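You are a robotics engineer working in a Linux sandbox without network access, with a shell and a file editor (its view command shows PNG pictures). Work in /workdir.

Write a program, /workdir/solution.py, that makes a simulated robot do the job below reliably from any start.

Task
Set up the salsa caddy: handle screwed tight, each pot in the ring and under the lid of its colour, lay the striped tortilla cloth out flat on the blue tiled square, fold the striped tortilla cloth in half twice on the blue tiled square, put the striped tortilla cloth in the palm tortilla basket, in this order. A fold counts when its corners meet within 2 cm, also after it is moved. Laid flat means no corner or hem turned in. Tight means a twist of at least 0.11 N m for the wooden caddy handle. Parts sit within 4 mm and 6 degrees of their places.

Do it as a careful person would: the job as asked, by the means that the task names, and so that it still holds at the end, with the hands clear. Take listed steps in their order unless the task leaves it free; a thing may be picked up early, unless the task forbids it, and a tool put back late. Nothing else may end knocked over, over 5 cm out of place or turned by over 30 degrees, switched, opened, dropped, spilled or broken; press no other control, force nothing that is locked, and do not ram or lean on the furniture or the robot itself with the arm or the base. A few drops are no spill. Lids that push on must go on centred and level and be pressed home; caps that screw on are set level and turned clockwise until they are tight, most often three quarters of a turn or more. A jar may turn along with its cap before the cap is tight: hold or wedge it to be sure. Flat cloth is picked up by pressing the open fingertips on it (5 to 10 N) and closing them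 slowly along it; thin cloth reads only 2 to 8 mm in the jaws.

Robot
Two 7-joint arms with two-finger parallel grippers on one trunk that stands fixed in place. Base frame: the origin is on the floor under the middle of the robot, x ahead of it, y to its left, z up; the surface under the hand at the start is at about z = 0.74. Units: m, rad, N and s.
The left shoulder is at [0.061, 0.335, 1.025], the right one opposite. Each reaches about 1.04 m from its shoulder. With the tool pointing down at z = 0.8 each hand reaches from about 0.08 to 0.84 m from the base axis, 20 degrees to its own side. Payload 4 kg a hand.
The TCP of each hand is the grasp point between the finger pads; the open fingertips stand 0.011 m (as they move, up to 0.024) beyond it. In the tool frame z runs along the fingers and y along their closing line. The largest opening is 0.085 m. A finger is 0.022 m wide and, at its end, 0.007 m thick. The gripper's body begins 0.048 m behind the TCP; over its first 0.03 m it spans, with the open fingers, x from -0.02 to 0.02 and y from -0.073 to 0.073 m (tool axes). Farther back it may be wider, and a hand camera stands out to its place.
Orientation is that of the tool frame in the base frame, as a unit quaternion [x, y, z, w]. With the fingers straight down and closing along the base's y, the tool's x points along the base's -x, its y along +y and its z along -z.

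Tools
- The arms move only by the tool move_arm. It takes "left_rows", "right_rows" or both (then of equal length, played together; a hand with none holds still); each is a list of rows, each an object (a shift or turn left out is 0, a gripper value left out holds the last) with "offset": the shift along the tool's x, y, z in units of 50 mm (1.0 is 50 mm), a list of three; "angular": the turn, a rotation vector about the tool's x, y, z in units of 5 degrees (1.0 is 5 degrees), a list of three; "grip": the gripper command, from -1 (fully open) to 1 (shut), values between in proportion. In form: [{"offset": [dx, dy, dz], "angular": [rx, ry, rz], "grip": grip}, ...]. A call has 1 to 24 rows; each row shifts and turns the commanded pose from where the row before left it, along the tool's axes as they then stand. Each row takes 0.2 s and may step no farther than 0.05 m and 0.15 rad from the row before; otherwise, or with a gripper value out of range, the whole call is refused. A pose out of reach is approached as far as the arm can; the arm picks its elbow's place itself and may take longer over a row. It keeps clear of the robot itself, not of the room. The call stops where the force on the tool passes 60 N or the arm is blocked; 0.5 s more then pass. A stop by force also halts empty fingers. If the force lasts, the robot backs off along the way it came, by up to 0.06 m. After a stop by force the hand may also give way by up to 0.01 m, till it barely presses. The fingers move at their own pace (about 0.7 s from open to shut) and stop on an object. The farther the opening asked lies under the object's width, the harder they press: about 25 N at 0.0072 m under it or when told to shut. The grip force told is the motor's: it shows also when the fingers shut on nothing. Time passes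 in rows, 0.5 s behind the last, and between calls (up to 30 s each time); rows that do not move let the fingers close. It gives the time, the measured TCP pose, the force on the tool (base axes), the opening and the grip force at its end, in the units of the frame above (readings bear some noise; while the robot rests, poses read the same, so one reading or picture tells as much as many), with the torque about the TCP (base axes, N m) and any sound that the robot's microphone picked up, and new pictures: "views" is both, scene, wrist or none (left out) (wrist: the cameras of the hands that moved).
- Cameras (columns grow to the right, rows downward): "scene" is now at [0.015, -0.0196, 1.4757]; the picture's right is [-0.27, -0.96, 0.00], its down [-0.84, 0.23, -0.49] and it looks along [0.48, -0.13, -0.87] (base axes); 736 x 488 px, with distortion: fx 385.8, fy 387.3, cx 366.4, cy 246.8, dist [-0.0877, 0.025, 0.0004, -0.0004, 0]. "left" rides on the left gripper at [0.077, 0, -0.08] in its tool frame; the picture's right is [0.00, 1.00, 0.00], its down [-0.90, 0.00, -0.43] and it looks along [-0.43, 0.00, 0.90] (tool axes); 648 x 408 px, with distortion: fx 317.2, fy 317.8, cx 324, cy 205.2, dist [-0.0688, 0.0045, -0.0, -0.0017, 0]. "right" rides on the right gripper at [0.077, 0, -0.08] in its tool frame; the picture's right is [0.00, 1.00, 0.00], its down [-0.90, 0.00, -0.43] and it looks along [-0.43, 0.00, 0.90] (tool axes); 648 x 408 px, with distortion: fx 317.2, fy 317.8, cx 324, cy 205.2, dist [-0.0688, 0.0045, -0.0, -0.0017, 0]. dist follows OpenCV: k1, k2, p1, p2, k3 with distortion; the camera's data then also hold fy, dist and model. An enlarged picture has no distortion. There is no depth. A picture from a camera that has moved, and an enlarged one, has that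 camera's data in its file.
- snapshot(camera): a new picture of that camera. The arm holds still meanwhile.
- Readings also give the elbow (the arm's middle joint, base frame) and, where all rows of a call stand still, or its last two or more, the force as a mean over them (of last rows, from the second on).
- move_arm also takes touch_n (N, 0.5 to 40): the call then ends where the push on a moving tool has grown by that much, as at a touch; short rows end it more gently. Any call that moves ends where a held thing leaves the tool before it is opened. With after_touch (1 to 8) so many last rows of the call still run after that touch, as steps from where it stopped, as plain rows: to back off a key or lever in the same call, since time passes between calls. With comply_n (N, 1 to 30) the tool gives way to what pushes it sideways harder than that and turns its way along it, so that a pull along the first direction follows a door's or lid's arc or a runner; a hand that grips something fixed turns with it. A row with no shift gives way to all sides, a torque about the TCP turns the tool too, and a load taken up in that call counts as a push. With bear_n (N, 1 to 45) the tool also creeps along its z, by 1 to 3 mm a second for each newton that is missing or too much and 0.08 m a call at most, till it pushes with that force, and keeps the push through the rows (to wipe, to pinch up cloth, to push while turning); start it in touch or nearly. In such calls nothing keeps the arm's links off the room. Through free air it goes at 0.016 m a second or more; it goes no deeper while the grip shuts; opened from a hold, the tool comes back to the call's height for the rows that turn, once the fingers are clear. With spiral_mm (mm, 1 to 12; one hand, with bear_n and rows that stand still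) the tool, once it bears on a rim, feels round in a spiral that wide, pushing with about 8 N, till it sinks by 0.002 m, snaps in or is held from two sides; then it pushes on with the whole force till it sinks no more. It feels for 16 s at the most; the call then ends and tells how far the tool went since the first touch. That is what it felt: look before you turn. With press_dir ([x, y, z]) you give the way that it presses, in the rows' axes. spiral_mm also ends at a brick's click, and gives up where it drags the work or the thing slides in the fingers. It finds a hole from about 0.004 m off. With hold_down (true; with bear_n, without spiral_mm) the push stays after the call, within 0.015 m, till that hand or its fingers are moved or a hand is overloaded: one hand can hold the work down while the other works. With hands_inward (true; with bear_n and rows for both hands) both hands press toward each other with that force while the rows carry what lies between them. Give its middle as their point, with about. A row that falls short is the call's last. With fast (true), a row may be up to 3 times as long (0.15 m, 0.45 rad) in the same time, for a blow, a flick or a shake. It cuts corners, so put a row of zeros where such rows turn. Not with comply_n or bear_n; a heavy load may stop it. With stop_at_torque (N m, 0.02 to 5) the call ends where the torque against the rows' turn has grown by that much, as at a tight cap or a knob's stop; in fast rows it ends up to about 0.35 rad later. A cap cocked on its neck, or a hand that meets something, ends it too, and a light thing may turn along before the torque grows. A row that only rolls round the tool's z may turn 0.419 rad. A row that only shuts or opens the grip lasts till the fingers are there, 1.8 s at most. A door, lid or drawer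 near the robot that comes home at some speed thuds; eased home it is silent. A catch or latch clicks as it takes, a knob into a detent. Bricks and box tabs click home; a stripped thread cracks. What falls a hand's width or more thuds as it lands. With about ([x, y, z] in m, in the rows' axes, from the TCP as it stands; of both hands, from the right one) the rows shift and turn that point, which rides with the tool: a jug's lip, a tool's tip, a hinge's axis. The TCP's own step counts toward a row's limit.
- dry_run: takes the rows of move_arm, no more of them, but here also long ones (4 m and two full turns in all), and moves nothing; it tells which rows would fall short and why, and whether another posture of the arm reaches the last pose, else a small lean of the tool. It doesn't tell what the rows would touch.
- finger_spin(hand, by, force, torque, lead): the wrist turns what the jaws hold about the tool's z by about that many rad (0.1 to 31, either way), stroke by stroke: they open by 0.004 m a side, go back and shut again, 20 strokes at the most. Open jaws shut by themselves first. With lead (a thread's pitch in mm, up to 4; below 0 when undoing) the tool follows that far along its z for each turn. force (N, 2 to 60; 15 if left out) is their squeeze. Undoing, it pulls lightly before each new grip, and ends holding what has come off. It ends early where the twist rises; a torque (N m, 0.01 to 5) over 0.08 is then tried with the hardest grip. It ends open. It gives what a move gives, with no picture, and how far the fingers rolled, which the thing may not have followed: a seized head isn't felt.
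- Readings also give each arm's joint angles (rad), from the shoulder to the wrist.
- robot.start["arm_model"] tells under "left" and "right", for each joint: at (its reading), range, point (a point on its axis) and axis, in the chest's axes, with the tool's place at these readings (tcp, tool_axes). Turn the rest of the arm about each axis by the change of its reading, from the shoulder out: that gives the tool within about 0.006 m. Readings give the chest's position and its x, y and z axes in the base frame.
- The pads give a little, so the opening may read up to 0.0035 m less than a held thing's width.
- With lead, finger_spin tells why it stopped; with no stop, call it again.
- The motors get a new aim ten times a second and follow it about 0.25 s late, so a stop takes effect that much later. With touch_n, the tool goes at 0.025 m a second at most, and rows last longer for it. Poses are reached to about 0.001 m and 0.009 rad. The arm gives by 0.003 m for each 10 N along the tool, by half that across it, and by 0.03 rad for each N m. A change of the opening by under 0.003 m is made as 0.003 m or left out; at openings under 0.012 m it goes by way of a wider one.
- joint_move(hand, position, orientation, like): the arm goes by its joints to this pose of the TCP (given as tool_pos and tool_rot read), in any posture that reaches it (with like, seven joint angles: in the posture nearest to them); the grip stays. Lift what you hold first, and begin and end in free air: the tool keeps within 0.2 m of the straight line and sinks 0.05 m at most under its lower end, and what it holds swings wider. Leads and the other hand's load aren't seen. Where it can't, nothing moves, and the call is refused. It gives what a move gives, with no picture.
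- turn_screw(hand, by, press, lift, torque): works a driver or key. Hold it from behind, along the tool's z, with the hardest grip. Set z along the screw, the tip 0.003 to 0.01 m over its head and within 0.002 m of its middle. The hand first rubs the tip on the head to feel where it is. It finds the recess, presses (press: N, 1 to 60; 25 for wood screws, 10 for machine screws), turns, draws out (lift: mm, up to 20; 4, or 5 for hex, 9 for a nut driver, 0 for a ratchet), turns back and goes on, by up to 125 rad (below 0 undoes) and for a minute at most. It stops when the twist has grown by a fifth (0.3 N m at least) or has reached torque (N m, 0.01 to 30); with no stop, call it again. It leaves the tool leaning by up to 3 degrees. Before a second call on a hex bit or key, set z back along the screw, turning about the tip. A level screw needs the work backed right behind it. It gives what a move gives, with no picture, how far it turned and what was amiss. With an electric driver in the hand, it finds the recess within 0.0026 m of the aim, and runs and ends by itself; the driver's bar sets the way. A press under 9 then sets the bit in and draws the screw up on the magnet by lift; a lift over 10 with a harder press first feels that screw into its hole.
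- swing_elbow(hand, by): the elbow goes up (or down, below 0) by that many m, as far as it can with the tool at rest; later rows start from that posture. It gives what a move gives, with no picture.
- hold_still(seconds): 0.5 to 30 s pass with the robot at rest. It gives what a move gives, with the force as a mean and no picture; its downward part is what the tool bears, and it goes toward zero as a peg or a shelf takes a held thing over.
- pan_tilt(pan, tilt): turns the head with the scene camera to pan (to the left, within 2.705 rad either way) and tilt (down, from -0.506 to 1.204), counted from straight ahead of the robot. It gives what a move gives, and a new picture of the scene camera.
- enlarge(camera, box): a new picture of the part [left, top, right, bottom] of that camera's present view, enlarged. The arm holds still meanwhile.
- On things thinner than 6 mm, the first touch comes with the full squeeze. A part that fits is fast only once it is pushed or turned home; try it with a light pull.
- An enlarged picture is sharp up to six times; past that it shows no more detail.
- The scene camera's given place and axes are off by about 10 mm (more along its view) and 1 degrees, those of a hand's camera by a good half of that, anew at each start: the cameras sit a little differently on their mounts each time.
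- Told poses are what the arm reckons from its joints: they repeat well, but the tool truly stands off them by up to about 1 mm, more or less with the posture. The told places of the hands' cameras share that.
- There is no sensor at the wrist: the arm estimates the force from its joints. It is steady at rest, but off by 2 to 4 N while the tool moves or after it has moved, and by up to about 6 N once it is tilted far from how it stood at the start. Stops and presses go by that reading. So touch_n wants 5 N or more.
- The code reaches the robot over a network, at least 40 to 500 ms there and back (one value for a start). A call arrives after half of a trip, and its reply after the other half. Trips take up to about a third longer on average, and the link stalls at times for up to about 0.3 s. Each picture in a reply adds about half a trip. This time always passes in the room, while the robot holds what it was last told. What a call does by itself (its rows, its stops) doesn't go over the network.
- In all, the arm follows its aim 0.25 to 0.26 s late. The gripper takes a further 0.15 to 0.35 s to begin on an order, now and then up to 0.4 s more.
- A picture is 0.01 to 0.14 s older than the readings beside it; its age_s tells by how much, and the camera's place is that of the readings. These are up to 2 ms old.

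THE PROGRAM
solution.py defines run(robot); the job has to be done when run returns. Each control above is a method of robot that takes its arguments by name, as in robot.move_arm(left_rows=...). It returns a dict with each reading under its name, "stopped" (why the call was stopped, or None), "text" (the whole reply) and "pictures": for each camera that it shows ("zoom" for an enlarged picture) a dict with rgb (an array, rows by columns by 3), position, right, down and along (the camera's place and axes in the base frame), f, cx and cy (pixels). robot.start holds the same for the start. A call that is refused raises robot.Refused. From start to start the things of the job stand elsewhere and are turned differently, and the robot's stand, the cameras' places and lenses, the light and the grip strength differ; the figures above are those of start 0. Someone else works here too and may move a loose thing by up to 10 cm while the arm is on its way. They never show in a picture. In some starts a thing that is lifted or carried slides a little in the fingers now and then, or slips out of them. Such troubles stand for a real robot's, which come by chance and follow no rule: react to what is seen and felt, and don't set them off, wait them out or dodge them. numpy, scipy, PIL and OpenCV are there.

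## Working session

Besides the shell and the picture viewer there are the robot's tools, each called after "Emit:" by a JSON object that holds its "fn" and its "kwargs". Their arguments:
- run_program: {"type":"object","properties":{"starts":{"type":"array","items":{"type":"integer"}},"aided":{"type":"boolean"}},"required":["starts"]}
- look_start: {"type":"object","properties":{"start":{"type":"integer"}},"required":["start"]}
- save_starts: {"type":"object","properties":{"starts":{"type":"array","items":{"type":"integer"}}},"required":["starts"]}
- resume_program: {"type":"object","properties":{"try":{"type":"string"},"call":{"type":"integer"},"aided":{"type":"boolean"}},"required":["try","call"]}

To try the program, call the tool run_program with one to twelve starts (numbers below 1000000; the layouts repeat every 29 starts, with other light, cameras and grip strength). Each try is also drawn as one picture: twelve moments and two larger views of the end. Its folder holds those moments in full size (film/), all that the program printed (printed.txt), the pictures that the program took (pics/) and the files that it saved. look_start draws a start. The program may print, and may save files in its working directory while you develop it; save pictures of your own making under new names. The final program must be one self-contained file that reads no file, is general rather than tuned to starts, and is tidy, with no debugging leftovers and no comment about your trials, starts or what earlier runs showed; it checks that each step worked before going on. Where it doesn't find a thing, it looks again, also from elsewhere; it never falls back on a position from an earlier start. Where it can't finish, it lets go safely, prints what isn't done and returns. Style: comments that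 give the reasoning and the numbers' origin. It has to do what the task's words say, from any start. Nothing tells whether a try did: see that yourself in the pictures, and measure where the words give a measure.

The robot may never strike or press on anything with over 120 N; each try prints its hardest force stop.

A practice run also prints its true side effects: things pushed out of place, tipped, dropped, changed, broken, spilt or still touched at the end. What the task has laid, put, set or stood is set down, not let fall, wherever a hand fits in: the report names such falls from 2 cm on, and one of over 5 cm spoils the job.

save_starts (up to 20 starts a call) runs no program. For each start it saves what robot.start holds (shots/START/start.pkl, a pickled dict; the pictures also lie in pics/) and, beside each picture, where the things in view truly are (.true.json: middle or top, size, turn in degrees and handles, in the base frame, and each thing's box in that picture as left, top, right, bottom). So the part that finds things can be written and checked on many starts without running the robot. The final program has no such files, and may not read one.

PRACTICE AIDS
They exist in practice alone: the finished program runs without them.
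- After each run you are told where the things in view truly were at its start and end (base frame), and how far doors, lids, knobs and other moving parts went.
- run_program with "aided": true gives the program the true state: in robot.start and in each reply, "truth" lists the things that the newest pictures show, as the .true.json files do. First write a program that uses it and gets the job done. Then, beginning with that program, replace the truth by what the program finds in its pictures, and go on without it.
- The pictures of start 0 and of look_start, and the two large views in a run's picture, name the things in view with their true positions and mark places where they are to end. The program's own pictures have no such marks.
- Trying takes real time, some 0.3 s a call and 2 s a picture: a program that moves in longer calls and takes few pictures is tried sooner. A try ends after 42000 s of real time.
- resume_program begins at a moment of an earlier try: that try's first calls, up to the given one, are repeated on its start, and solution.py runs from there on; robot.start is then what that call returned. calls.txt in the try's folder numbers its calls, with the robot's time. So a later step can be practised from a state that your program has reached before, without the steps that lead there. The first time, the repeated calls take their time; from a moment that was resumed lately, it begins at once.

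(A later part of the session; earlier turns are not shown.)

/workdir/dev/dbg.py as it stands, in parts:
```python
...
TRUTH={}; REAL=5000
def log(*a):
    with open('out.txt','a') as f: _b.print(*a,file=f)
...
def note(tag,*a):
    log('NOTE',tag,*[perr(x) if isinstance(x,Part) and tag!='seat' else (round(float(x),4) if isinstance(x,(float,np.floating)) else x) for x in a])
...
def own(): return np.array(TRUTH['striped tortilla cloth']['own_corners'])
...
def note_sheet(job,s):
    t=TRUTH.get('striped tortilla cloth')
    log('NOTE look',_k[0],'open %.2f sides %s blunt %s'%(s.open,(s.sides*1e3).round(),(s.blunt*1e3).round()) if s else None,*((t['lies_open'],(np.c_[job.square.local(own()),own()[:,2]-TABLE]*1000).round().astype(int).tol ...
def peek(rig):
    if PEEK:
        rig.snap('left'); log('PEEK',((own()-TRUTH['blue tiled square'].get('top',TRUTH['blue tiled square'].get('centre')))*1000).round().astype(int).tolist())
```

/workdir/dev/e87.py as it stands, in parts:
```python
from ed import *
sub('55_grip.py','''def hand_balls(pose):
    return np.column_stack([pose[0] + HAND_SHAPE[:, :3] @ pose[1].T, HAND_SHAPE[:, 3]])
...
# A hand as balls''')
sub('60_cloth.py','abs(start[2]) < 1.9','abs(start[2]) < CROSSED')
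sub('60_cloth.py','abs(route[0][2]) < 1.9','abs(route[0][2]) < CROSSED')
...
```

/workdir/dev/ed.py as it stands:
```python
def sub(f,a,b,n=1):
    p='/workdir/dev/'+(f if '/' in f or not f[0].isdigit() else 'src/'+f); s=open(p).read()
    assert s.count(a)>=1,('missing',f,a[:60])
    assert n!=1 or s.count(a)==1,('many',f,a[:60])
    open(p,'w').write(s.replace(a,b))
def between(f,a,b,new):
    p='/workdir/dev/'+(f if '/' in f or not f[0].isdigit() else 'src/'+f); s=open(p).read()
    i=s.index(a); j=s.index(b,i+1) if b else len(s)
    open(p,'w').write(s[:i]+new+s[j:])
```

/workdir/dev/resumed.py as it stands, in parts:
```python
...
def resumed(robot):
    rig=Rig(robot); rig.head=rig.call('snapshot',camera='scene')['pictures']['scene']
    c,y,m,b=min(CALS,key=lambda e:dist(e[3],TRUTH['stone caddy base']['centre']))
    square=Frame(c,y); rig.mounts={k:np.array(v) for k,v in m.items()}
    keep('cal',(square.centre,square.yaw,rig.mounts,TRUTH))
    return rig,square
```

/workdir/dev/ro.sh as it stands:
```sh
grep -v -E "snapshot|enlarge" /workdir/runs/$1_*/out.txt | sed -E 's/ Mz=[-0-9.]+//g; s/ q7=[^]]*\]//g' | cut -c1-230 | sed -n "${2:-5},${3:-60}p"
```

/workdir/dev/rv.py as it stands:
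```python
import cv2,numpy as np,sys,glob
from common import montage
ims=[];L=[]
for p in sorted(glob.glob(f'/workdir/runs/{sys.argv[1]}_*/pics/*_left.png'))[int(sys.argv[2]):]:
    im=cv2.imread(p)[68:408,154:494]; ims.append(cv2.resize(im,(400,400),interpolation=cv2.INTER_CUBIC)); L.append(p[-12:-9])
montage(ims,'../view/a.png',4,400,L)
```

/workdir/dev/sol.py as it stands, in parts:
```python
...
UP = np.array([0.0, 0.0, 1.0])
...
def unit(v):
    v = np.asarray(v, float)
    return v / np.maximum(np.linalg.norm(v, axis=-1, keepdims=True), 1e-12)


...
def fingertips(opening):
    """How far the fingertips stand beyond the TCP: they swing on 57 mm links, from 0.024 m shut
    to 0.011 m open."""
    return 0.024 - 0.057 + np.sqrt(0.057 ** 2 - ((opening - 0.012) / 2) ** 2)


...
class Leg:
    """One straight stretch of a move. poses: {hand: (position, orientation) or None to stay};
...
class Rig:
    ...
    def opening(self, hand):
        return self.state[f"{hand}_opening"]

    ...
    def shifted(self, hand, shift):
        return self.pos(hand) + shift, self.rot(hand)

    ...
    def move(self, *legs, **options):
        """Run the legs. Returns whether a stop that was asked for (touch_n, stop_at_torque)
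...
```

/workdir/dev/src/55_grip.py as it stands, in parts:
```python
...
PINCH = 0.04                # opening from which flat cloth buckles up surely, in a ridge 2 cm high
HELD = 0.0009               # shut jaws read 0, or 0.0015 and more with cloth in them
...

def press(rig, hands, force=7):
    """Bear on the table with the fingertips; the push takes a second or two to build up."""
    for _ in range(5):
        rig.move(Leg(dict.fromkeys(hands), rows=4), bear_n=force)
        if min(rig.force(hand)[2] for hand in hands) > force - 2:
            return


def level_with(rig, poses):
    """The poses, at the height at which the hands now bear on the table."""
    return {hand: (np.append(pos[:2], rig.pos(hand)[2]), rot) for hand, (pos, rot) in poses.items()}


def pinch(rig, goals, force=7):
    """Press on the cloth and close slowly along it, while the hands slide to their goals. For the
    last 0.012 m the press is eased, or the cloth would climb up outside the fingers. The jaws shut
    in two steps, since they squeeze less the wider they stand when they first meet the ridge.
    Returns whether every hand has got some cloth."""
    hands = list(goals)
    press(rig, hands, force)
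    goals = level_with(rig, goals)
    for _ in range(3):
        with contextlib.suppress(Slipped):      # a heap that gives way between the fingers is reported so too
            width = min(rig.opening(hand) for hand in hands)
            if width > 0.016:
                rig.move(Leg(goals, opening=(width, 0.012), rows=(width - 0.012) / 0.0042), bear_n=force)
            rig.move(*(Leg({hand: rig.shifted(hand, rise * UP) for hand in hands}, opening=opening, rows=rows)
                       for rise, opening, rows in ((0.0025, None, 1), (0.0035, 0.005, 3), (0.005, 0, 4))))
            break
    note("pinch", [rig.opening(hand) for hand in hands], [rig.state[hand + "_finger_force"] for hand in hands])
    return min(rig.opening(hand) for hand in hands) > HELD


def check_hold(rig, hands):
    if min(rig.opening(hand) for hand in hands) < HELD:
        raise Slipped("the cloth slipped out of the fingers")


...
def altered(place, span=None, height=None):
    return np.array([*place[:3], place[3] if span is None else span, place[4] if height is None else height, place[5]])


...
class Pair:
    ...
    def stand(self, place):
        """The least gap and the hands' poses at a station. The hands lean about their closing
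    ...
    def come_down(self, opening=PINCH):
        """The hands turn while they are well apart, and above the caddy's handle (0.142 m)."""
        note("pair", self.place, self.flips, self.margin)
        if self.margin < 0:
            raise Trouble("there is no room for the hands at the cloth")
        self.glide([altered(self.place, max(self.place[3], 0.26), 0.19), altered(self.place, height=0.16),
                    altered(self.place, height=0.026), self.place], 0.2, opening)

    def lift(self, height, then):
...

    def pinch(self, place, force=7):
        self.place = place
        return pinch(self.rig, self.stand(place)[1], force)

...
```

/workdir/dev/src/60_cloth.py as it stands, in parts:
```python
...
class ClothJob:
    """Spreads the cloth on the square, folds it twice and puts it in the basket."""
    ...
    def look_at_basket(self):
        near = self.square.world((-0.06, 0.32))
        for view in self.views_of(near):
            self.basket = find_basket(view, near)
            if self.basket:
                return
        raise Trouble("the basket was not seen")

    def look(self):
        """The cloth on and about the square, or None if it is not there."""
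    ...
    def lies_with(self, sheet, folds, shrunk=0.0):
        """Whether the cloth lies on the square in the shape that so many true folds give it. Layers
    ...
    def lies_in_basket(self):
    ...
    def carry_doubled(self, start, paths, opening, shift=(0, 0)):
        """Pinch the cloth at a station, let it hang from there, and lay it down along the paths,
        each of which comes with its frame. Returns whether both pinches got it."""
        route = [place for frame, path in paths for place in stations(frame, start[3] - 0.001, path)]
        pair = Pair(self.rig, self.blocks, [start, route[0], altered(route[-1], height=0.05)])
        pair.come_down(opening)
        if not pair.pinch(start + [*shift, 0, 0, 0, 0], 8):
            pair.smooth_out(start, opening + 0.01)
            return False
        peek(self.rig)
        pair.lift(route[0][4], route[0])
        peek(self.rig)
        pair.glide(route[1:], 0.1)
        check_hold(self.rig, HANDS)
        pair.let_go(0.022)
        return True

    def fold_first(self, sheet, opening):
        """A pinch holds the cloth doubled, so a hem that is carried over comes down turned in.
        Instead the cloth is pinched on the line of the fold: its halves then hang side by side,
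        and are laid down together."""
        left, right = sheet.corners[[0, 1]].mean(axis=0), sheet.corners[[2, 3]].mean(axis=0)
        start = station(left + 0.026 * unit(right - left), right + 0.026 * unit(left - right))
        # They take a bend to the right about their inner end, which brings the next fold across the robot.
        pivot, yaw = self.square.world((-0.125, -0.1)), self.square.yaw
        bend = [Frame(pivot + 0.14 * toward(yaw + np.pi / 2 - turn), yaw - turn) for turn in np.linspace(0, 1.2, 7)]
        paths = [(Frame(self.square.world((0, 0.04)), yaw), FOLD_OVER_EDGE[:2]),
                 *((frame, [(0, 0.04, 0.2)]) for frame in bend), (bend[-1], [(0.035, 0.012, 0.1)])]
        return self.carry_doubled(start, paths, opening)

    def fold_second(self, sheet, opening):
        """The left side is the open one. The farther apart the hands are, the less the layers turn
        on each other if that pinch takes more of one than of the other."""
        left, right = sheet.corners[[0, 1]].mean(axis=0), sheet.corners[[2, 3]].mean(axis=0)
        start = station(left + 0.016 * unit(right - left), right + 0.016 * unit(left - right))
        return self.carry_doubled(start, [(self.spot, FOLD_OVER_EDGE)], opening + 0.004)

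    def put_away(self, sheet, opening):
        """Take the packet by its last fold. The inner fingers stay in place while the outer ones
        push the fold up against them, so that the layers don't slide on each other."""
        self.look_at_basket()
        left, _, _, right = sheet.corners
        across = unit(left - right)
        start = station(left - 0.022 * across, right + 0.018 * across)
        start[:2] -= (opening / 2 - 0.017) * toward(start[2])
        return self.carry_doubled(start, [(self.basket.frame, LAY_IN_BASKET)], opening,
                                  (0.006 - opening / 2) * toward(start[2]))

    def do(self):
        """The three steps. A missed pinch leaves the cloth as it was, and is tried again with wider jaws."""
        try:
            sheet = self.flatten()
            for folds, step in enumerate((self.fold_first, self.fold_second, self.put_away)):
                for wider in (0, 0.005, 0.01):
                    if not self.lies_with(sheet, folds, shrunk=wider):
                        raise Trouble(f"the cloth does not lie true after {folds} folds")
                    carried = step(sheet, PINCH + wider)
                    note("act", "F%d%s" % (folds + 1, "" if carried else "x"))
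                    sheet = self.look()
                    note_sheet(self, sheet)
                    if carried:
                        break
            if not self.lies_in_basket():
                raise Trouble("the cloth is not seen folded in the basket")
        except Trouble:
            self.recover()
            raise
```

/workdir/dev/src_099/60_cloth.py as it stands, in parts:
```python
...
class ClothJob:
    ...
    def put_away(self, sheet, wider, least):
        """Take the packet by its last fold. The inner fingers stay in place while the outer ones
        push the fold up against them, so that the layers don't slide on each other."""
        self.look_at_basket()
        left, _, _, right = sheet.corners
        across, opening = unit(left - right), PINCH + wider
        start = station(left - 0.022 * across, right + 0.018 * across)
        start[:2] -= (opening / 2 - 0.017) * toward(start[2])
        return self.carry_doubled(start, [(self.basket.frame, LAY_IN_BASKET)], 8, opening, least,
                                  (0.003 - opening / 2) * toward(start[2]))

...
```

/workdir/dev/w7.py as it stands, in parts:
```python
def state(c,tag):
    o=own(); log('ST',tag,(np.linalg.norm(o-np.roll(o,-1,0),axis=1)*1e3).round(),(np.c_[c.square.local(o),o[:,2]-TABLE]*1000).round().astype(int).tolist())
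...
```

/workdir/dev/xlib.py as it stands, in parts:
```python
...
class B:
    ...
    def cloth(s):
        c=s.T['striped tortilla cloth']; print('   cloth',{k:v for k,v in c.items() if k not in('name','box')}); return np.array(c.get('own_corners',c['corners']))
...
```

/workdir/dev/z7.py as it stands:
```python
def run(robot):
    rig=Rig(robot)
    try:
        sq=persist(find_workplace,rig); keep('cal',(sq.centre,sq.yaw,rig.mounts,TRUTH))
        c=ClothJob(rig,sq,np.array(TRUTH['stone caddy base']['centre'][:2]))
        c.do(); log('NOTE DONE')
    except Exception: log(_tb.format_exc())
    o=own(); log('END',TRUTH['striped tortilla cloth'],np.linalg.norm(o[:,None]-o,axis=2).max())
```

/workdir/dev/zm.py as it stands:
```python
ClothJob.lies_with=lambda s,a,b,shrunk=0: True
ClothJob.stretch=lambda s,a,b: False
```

Emit:
{"fn": "resume_program", "kwargs": {"try": "100_start130", "call": 141, "aided": true}}

```text
start 130: the program ran to its end; ended at 330 s after 18 calls; force stops 0; side effects: tortilla cloth is still touched; picture: runs/101_start130/film.png
truly, at the start (base frame, m): stone caddy base middle [0.559, -0.22, 0.756], turned -84.0 degrees; red salsa pot middle [0.363, -0.186, 0.769], turned 141.0 degrees; red pot lid middle [0.283, -0.288, 0.763], turned -88.0 degrees; green salsa pot middle [0.275, -0.47, 0.769], turned 65.0 degrees; green pot lid middle [0.285, -0.366, 0.763], turned -88.0 degrees; white cream pot middle [0.365, -0.363, 0.769], turned -88.0 degrees; white pot lid middle [0.28, -0.21, 0.763], turned -88.0 degrees; wooden caddy handle middle [0.357, -0.442, 0.81], turned -88.0 degrees; striped tortilla cloth middle [0.605, 0.383, 0.756], its own corners [[0.729, 0.35, 0.766], [0.675, 0.429, 0.743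], [0.564, 0.349, 0.747], [0.629, 0.351, 0.747]], 24% lying open; blue tiled square top [0.415, 0.03, 0.74], turned 90.0 degrees; tortilla basket top [0.34, 0.361, 0.745], turned -88.0 degrees; palm tortilla basket middle [0.34, 0.361, 0.76], turned -88.0 degrees; caddy leaflet middle [0.821, -0.075, 0.873], turned -90.0 degrees; purple prep board middle [0.324, -0.322, 0.744], turned -88.0 degrees
truly, at the end (base frame, m): stone caddy base middle [0.559, -0.22, 0.756], turned -84.0 degrees; red salsa pot middle [0.363, -0.186, 0.769], turned 141.0 degrees; red pot lid middle [0.283, -0.288, 0.763], turned -88.0 degrees; green salsa pot middle [0.275, -0.47, 0.769], turned 65.0 degrees; green pot lid middle [0.285, -0.366, 0.763], turned -88.0 degrees; white cream pot middle [0.365, -0.363, 0.769], turned -88.0 degrees; white pot lid middle [0.28, -0.21, 0.763], turned -88.0 degrees; wooden caddy handle middle [0.357, -0.442, 0.81], turned -88.0 degrees; striped tortilla cloth middle [0.412, 0.006, 0.744], its own corners [[0.507, 0.119, 0.741], [0.271, 0.026, 0.741], [0.266, 0.025, 0.745], [0.501, 0.116, 0.744]], 45% lying open; blue tiled square top [0.415, 0.03, 0.74], turned 90.0 degrees; tortilla basket top [0.34, 0.361, 0.745], turned -88.0 degrees; purple prep board middle [0.324, -0.322, 0.744], turned -88.0 degrees; palm tortilla basket middle [0.34, 0.361, 0.76], turned -88.0 degrees; caddy leaflet middle [0.821, -0.075, 0.873], turned -90.0 degrees
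```

```bash
cd /workdir/dev; sh ro.sh 101 1 200 | grep -E "NOTE|PEEK|bear_n|l\[11\]|Tr" | cut -c1-200; python3 rv.py 101 0
```

```text
NOTE board [(array([-0.0801, -0.3554]), array([0.0647, 0.1479]))] 0.0399
NOTE basket 0.2178 [0.3384 0.3584] 0.0349
NOTE look 1 open 0.50 sides [297. 145. 288. 147.] blunt [3. 4. 2. 0.] 0.51 [[113, 93, 1], [-164, -12, 1], [-169, -13, 5], [107, 90, 4]]
NOTE pair [0.4116 0.0018 0.3624 0.1119 0.004  0.    ] (0, 0) 0.0142
  #8 move_arm t=318.6 real=397 {'bear_n': 6} l[4] p=[0.3908, 0.056, 0.7623] F=[-0.8, 0.9, 2.8] o=0.0721 g=0.1 r[4] p=[0.4352, -0.0525, 0.7577] F=[0.3, 1.3, 0.2] o=0.0728 g=0.4  
  #9 move_arm t=320.5 real=409 {'bear_n': 6} l[4] p=[0.3908, 0.0548, 0.7584] F=[0.3, 0.2, 2.6] o=0.0721 g=0.7 r[4] p=[0.4351, -0.0523, 0.7575] F=[0.5, -1.9, 5.7] o=0.0728 g=2.6  
  #10 move_arm t=321.9 real=418 {'bear_n': 6} l[4] p=[0.3909, 0.0548, 0.7582] F=[-0.5, 0.5, 5.6] o=0.0721 g=1.1 r[4] p=[0.4351, -0.0523, 0.7575] F=[0.4, -1.8, 5.7] o=0.0728 g=2.2  
PEEK [[113, 94, 1], [-164, -12, 1], [-169, -13, 5], [107, 91, 4]]
  #12 move_arm t=324.3 real=437 {'bear_n': 6} l[3] p=[0.3916, 0.0543, 0.7615] F=[-1.0, -1.0, 6.5] o=0.0595 g=0.8 r[3] p=[0.4347, -0.0523, 0.7608] F=[-1.0, 2.4, 10.2] o=0.0609 g=3.1  
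NOTE jaws 59.5/1 60.9/3
PEEK [[107, 91, 1], [-158, -9, 1], [-163, -11, 5], [102, 89, 4]]
  #14 move_arm t=326.9 real=459 {'bear_n': 6} l[4] p=[0.3912, 0.0549, 0.7643] F=[-0.8, -0.1, 6.9] o=0.0439 g=1.1 r[4] p=[0.4347, -0.0528, 0.764] F=[0.5, 1.3, 6.7] o=0.0445 g=1.4  
NOTE jaws 43.9/1 44.5/1
PEEK [[101, 88, 1], [-151, -6, 1], [-156, -8, 5], [95, 85, 4]]
  #16 move_arm t=329.0 real=481 {'bear_n': 6} l[4] p=[0.3913, 0.0552, 0.7661] F=[0.2, -0.3, 6.5] o=0.0279 g=1.3 r[4] p=[0.4352, -0.0527, 0.7657] F=[-0.9, -1.0, 7.0] o=0.0275 g=1.2  
NOTE jaws 27.9/1 27.5/1
PEEK [[93, 85, 1], [-143, -4, 1], [-148, -5, 5], [88, 83, 4]]
Traceback (most recent call last):
NOTE act END 259
```

View /workdir/view/a.png

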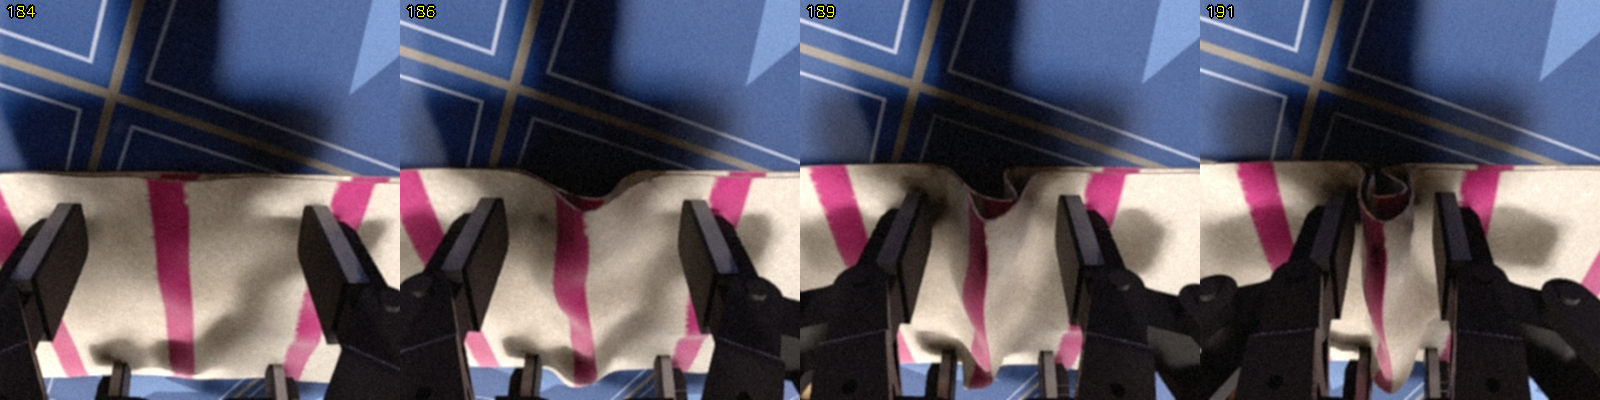

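```bash
cd /workdir/dev; python3 - <<'E'
from ed import *
between('55_grip.py','def pinch(rig','def check_hold','''def close_slowly(rig, goals, until, **options):
    """Close the jaws by about 4 mm a row, the least step that they make truly, on the way to the goals."""
    for _ in range(3):
        with contextlib.suppress(Slipped):      # cloth that gives way between the fingers is reported so too
            width = min(rig.opening(hand) for hand in goals)
            rig.move(Leg(goals, opening=(width, until), rows=max((width - until) // 0.0038, 1)), **options)
            return


def pinch(rig, goals, arch=False):
    """Press on the cloth and close along it, while the hands slide to their goals. The press is eased
    for the last 0.012 m, or the cloth would climb up outside the fingers. From a wide opening it rises
    in an `arch`, which is taken 0.01 m over the table. The jaws shut in a step of their own, since they
    squeeze less the wider they stood when they met the cloth. Returns whether every hand has got some."""
    hands = list(goals)
    until, rise = (0.028, 0.012) if arch else (0.012, 0.0035)
    press(rig, hands, 6.5)
    close_slowly(rig, level_with(rig, goals), until, bear_n=6.5)
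    for lift, width in ((rise, until), (0.001, 0.005), (0.001, 0)):
        close_slowly(rig, {hand: rig.shifted(hand, lift * UP) for hand in hands}, width)
        if arch: peek(rig)
    note("pinch", [rig.opening(hand) for hand in hands], [rig.state[hand + "_finger_force"] for hand in hands])
    return min(rig.opening(hand) for hand in hands) > HELD


''')
sub('55_grip.py','''    def pinch(self, place, force=7):
        self.place = place
        return pinch(self.rig, self.stand(place)[1], force)''','''    def pinch(self, place, arch=False):
        self.place = place
        return pinch(self.rig, self.stand(place)[1], arch)''')
sub('55_grip.py','def press(rig, hands, force=7):','def press(rig, hands, force):')
sub('55_grip.py','''                    altered(self.place, height=0.026), self.place], 0.2, opening)''','''                    altered(self.place, height=0.026),
                    altered(self.place, height=0.004 + fingertips(opening) - fingertips(PINCH))], 0.2, opening)''')
sub('55_grip.py','HELD = ','ARCH = 0.072                # from this one a loose lower layer, which the fingers don\'t drag, rises with the upper\nHELD = ')
sub('60_cloth.py','pair.pinch(start + [*shift, 0, 0, 0, 0], 8)','pair.pinch(start + [*shift, 0, 0, 0, 0], arch=opening >= ARCH)')
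sub('60_cloth.py','def fold_first(self, sheet, opening)','def fold_first(self, sheet, wider)')
sub('60_cloth.py','start, paths, opening)\n','start, paths, PINCH + wider)\n')
sub('60_cloth.py','def fold_second(self, sheet, opening)','def fold_second(self, sheet, wider)')
sub('60_cloth.py','opening + 0.004)','ARCH + wider)')
sub('60_cloth.py','def put_away(self, sheet, opening)','def put_away(self, sheet, wider)')
sub('60_cloth.py','across = unit(left - right)','across, opening = unit(left - right), PINCH + wider')
sub('60_cloth.py','step(sheet, PINCH + wider)','step(sheet, wider)')
E
cat > a4.py <<'E'
PEEK=True
def run(robot):
    rig,sq=resumed(robot)
    try:
        c=ClothJob(rig,sq,np.array(TRUTH['stone caddy base']['centre'][:2]))
        sheet=c.look(); c.look_at_basket(); note_sheet(c,sheet)
        if sheet.open>.4:
            c.fold_second(sheet,0); note('act','F2'); sheet=c.look(); note_sheet(c,sheet)
        if c.lies_with(sheet,2,.005):
            c.put_away(sheet,0); note('act','F3'); note('inb',c.lies_in_basket())
    except Exception: log(_tb.format_exc())
    o=own(); log('NOTE act END %.0f'%(1e3*np.linalg.norm(o[:,None]-o,axis=2).max()))
E
python3 build.py dbg.py z7.py zm.py && python3 t_mock.py 073_start130 '[5,6,6,6,7]' | tail -5 | cut -c1-100; python3 build.py dbg.py resumed.py a4.py
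```

```text
  File "<string>", line 1767, in do
Trouble: the cloth is not seen folded in the basket

END {'name': 'striped tortilla cloth', 'centre': [0.417, 0.043, 0.743], 'corners': [[0.275, 0.118, 0
```

Emit:
{"fn": "resume_program", "kwargs": {"try": "100_start130", "call": 141, "aided": true}}

```text
start 130: the program ran to its end; ended at 365 s after 28 calls; force stops 0; side effects: none; picture: runs/102_start130/film.png
truly, at the start (base frame, m): stone caddy base middle [0.559, -0.22, 0.756], turned -84.0 degrees; red salsa pot middle [0.363, -0.186, 0.769], turned 141.0 degrees; red pot lid middle [0.283, -0.288, 0.763], turned -88.0 degrees; green salsa pot middle [0.275, -0.47, 0.769], turned 65.0 degrees; green pot lid middle [0.285, -0.366, 0.763], turned -88.0 degrees; white cream pot middle [0.365, -0.363, 0.769], turned -88.0 degrees; white pot lid middle [0.28, -0.21, 0.763], turned -88.0 degrees; wooden caddy handle middle [0.357, -0.442, 0.81], turned -88.0 degrees; striped tortilla cloth middle [0.605, 0.383, 0.756], its own corners [[0.729, 0.35, 0.766], [0.675, 0.429, 0.743], [0.564, 0.349, 0.747], [0.629, 0.351, 0.747]], 24% lying open; blue tiled square top [0.415, 0.03, 0.74], turned 90.0 degrees; tortilla basket top [0.34, 0.361, 0.745], turned -88.0 degrees; palm tortilla basket middle [0.34, 0.361, 0.76], turned -88.0 degrees; caddy leaflet middle [0.821, -0.075, 0.873], turned -90.0 degrees; purple prep board middle [0.324, -0.322, 0.744], turned -88.0 degrees
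truly, at the end (base frame, m): stone caddy base middle [0.559, -0.22, 0.756], turned -84.0 degrees; red salsa pot middle [0.363, -0.186, 0.769], turned 141.0 degrees; red pot lid middle [0.283, -0.288, 0.763], turned -88.0 degrees; green salsa pot middle [0.275, -0.47, 0.769], turned 65.0 degrees; green pot lid middle [0.285, -0.366, 0.763], turned -88.0 degrees; white cream pot middle [0.365, -0.363, 0.769], turned -88.0 degrees; white pot lid middle [0.28, -0.21, 0.763], turned -88.0 degrees; wooden caddy handle middle [0.357, -0.442, 0.81], turned -88.0 degrees; striped tortilla cloth middle [0.401, 0.045, 0.744], its own corners [[0.32, 0.108, 0.741], [0.323, 0.103, 0.747], [0.33, 0.113, 0.75], [0.335, 0.113, 0.741]], 25% lying open; blue tiled square top [0.415, 0.03, 0.74], turned 90.0 degrees; tortilla basket top [0.34, 0.361, 0.745], turned -88.0 degrees; palm tortilla basket middle [0.34, 0.361, 0.76], turned -88.0 degrees; purple prep board middle [0.324, -0.322, 0.744], turned -88.0 degrees
```

```bash
cd /workdir/dev; sh ro.sh 102 5 200 | cut -c1-200; python3 rv.py 102 0
```

```text
NOTE look 1 open 0.50 sides [297. 145. 289. 146.] blunt [3. 4. 2. 0.] 0.51 [[113, 93, 1], [-164, -12, 1], [-169, -13, 5], [107, 90, 4]]
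NOTE pair [0.4112 0.0027 0.3631 0.1139 0.004  0.    ] (0, 0) 0.0144
  #7 move_arm t=317.1 real=15  l[24] p=[0.3883, 0.0614, 0.7598] F=[0.0, -1.2, -0.4] o=0.0721 g=0.1 r[24] p=[0.4349, -0.0542, 0.7602] F=[-0.6, -0.3, 0.1] o=0.0728 g=0.1  
  #8 move_arm t=319.4 real=30 {'bear_n': 6.5} l[4] p=[0.3891, 0.0601, 0.758] F=[-0.5, 0.7, 7.9] o=0.0724 g=2.1 r[4] p=[0.4355, -0.0537, 0.7575] F=[-0.2, -0.2, 6.7] o=0.0728 g=1.5  
  #9 move_arm t=324.6 real=71 {'bear_n': 6.5} l[11] p=[0.3882, 0.0605, 0.7662] F=[-2.2, -1.1, 7.7] o=0.0275 g=1.5 r[11] p=[0.4338, -0.0534, 0.766] F=[0.1, 0.4, 6.9] o=0.0275 g=1.6  
  #10 move_arm t=325.6 real=77  l[1] p=[0.388, 0.0616, 0.7754] F=[-1.5, -0.2, -0.5] o=0.0272 g=0.1 r[1] p=[0.4317, -0.0549, 0.7733] F=[0.2, -0.6, -0.1] o=0.0272 g=0.0 stopped in row 1 (left hand): the
  #11 move_arm t=326.4 real=83  l[1] p=[0.3879, 0.0608, 0.7784] F=[-0.3, 0.4, -0.9] o=0.0272 g=0.0 r[1] p=[0.4343, -0.0536, 0.7778] F=[-0.2, -0.9, -2.9] o=0.0272 g=0.1  
PEEK [[96, 85, 1], [-145, -4, 1], [-150, -5, 5], [89, 84, 4]]
  #13 move_arm t=338.8 real=181  l[5] p=[0.3881, 0.0607, 0.7797] F=[0.9, -3.1, 0.2] o=0.0031 g=7.1 r[5] p=[0.4341, -0.0536, 0.7785] F=[-0.4, -0.4, -0.7] o=0.0031 g=8.3  
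PEEK [[89, 91, 1], [-138, -7, 1], [-139, -4, 6], [72, 90, 3]]
  #15 move_arm t=339.9 real=191  l[1] p=[0.388, 0.0607, 0.7798] F=[0.9, -3.0, -0.2] o=0.0031 g=7.0 r[1] p=[0.4338, -0.0536, 0.7798] F=[-0.5, -0.8, -1.6] o=0.0031 g=8.2  
PEEK [[89, 91, 1], [-138, -7, 1], [-139, -4, 6], [72, 90, 3]]
NOTE pinch [0.0031, 0.0031] [7.0, 8.2]
PEEK [[89, 91, 1], [-138, -7, 1], [-139, -4, 6], [72, 90, 3]]
  #18 move_arm t=345.6 real=243  l[23] p=[0.1789, 0.1064, 0.9356] F=[-1.5, 0.3, 1.3] o=0.0031 g=6.8 r[23] p=[0.1794, -0.0167, 0.9391] F=[-0.1, 0.8, -0.8] o=0.0031 g=7.7  
  #19 move_arm t=346.8 real=254  l[3] p=[0.1794, 0.1062, 0.9354] F=[-1.4, 0.2, 1.5] o=0.0031 g=6.6 r[3] p=[0.1799, -0.0168, 0.9388] F=[-0.6, 0.4, -1.4] o=0.0031 g=7.6  
NOTE lifted [0.0031, 0.0031]
PEEK [[-240, 78, 33], [-250, 67, 39], [-251, 78, 48], [-240, 83, 50]]
  #21 move_arm t=352.5 real=314  l[24] p=[0.3671, 0.1054, 0.7787] F=[-1.1, -1.5, -0.8] o=0.0031 g=6.9 r[24] p=[0.3678, -0.0153, 0.7786] F=[0.5, 1.6, 1.2] o=0.0031 g=7.7  
  #22 move_arm t=355.1 real=340  l[10] p=[0.4619, 0.1048, 0.7724] F=[-0.2, -0.8, 0.0] o=0.0037 g=8.4 r[10] p=[0.4633, -0.0145, 0.7739] F=[-0.8, 1.3, -0.3] o=0.0031 g=8.1  
  #23 move_arm t=356.9 real=354  l[4] p=[0.4619, 0.1048, 0.7725] F=[-0.2, -0.6, -0.7] o=0.0224 g=0.1 r[4] p=[0.4633, -0.0145, 0.7739] F=[-0.3, 0.7, -1.4] o=0.0224 g=0.1  
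  #24 move_arm t=357.8 real=360  l[1] p=[0.4642, 0.1049, 0.7865] F=[-0.5, 0.8, 0.1] o=0.0224 g=0.0 r[1] p=[0.4641, -0.016, 0.786] F=[-0.3, 0.9, -1.6] o=0.0224 g=0.0  
  #25 move_arm t=359.8 real=368  l[7] p=[0.4637, 0.1063, 0.9217] F=[-1.0, -1.8, -0.5] o=0.0405 g=0.1 r[7] p=[0.4642, -0.0153, 0.9219] F=[-0.2, -0.2, -0.4] o=0.0405 g=0.2  
  #26 move_arm t=361.1 real=370  l[3] p=[0.4638, 0.1752, 0.9613] F=[-1.6, -2.3, -0.2] o=0.0405 g=0.0 r[3] p=[0.4636, -0.0858, 0.9617] F=[-0.1, -0.8, 0.7] o=0.0405 g=0.0  
NOTE act F2
  #27 move_arm t=364.6 real=373  l[13] p=[0.4602, 0.3981, 1.051] F=[-0.4, -2.8, 0.2] o=0.0405 g=0.1 r[13] p=[0.4594, -0.3618, 1.0495] F=[0.5, -0.3, -0.3] o=0.0405 g=0.0  
NOTE look 2 open 0.26 sides [161. 149. 147. 144.] blunt [4. 7. 5. 8.] 0.25 [[-95, 78, 1], [-92, 73, 7], [-85, 83, 10], [-80, 83, 1]]
NOTE act END 17
```

View /workdir/view/a.png

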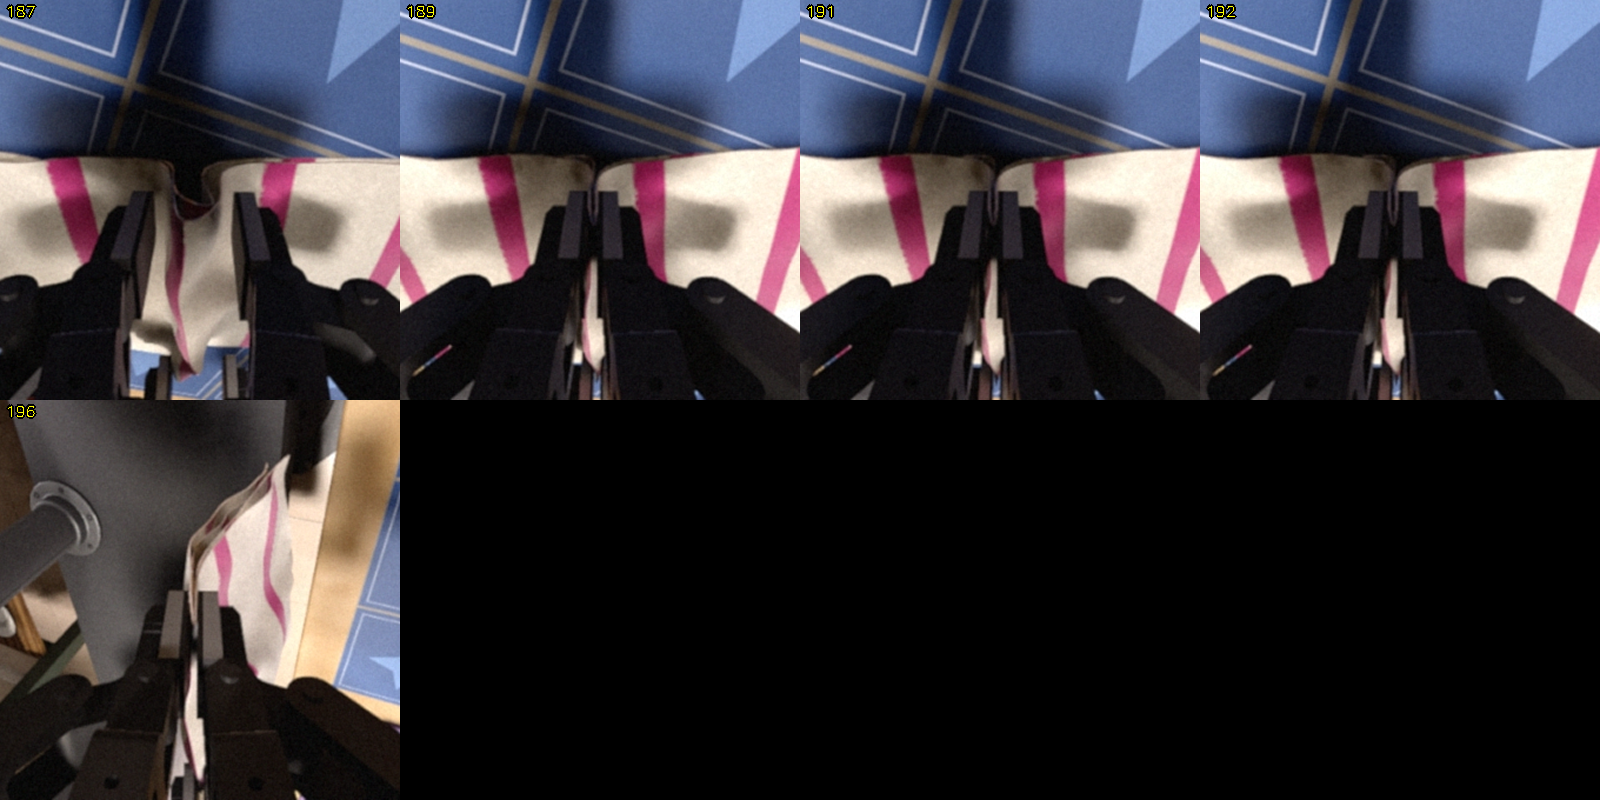

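```bash
cd /workdir/dev; cat pa.py; python3 pa.py '0[5-9]*' | cut -c1-220 | tail -40
```

```text
import sys,glob,re,numpy as np
gap=lambda c:np.linalg.norm(c[:,None,:2]-c[:,:2],axis=2).max()
for run in sorted(glob.glob('/workdir/runs/'+sys.argv[1])):
    prev=None;pin=None
    try: L=open(run+'/out.txt').read().split('\n')
    except: continue
    for l in L:
        if l.startswith(('NOTE lifted')): pin=[round(x*1e3,1) for x in eval(re.search(r'\[.*?\]',l).group(0))]
        if l.startswith('NOTE look'):
            m=re.search(r'([\d.]+) (\[\[.*\]\])',l)
            if not m: continue
            c=np.array(eval(m.group(2)))
            if prev is not None and prev[:,1].mean()<200 and c[:,1].mean()>220 and gap(prev)<45 and c[:,0].mean()<40: print(run[14:],'%3d -> %3d'%(gap(prev),gap(c)),pin)
            prev=c
066_start100  13 ->   7 [4.4, 2.3]
066_start90  13 ->   8 [3.2, 2.5]
066_start91  27 ->  74 [1.9, 4.0]
066_start97  18 ->   5 [3.2, 2.4]
066_start99  12 ->   5 [4.2, 2.7]
078_start132   7 ->   7 [3.2, 3.6]
079_start181  28 ->   4 [2.4, 2.4]
085_start130  17 ->  73 [2.0, 2.4]
091_start130  22 ->  39 [6.5, 8.2]
092_start130   7 ->   9 [2.7, 2.4]
093_start186  10 ->  28 [3.2, 3.8]
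093_start193   5 ->   9 [3.6, 1.9]
093_start194  18 ->  44 [2.9, 1.9]
093_start197   8 ->  23 [2.9, 2.9]
```

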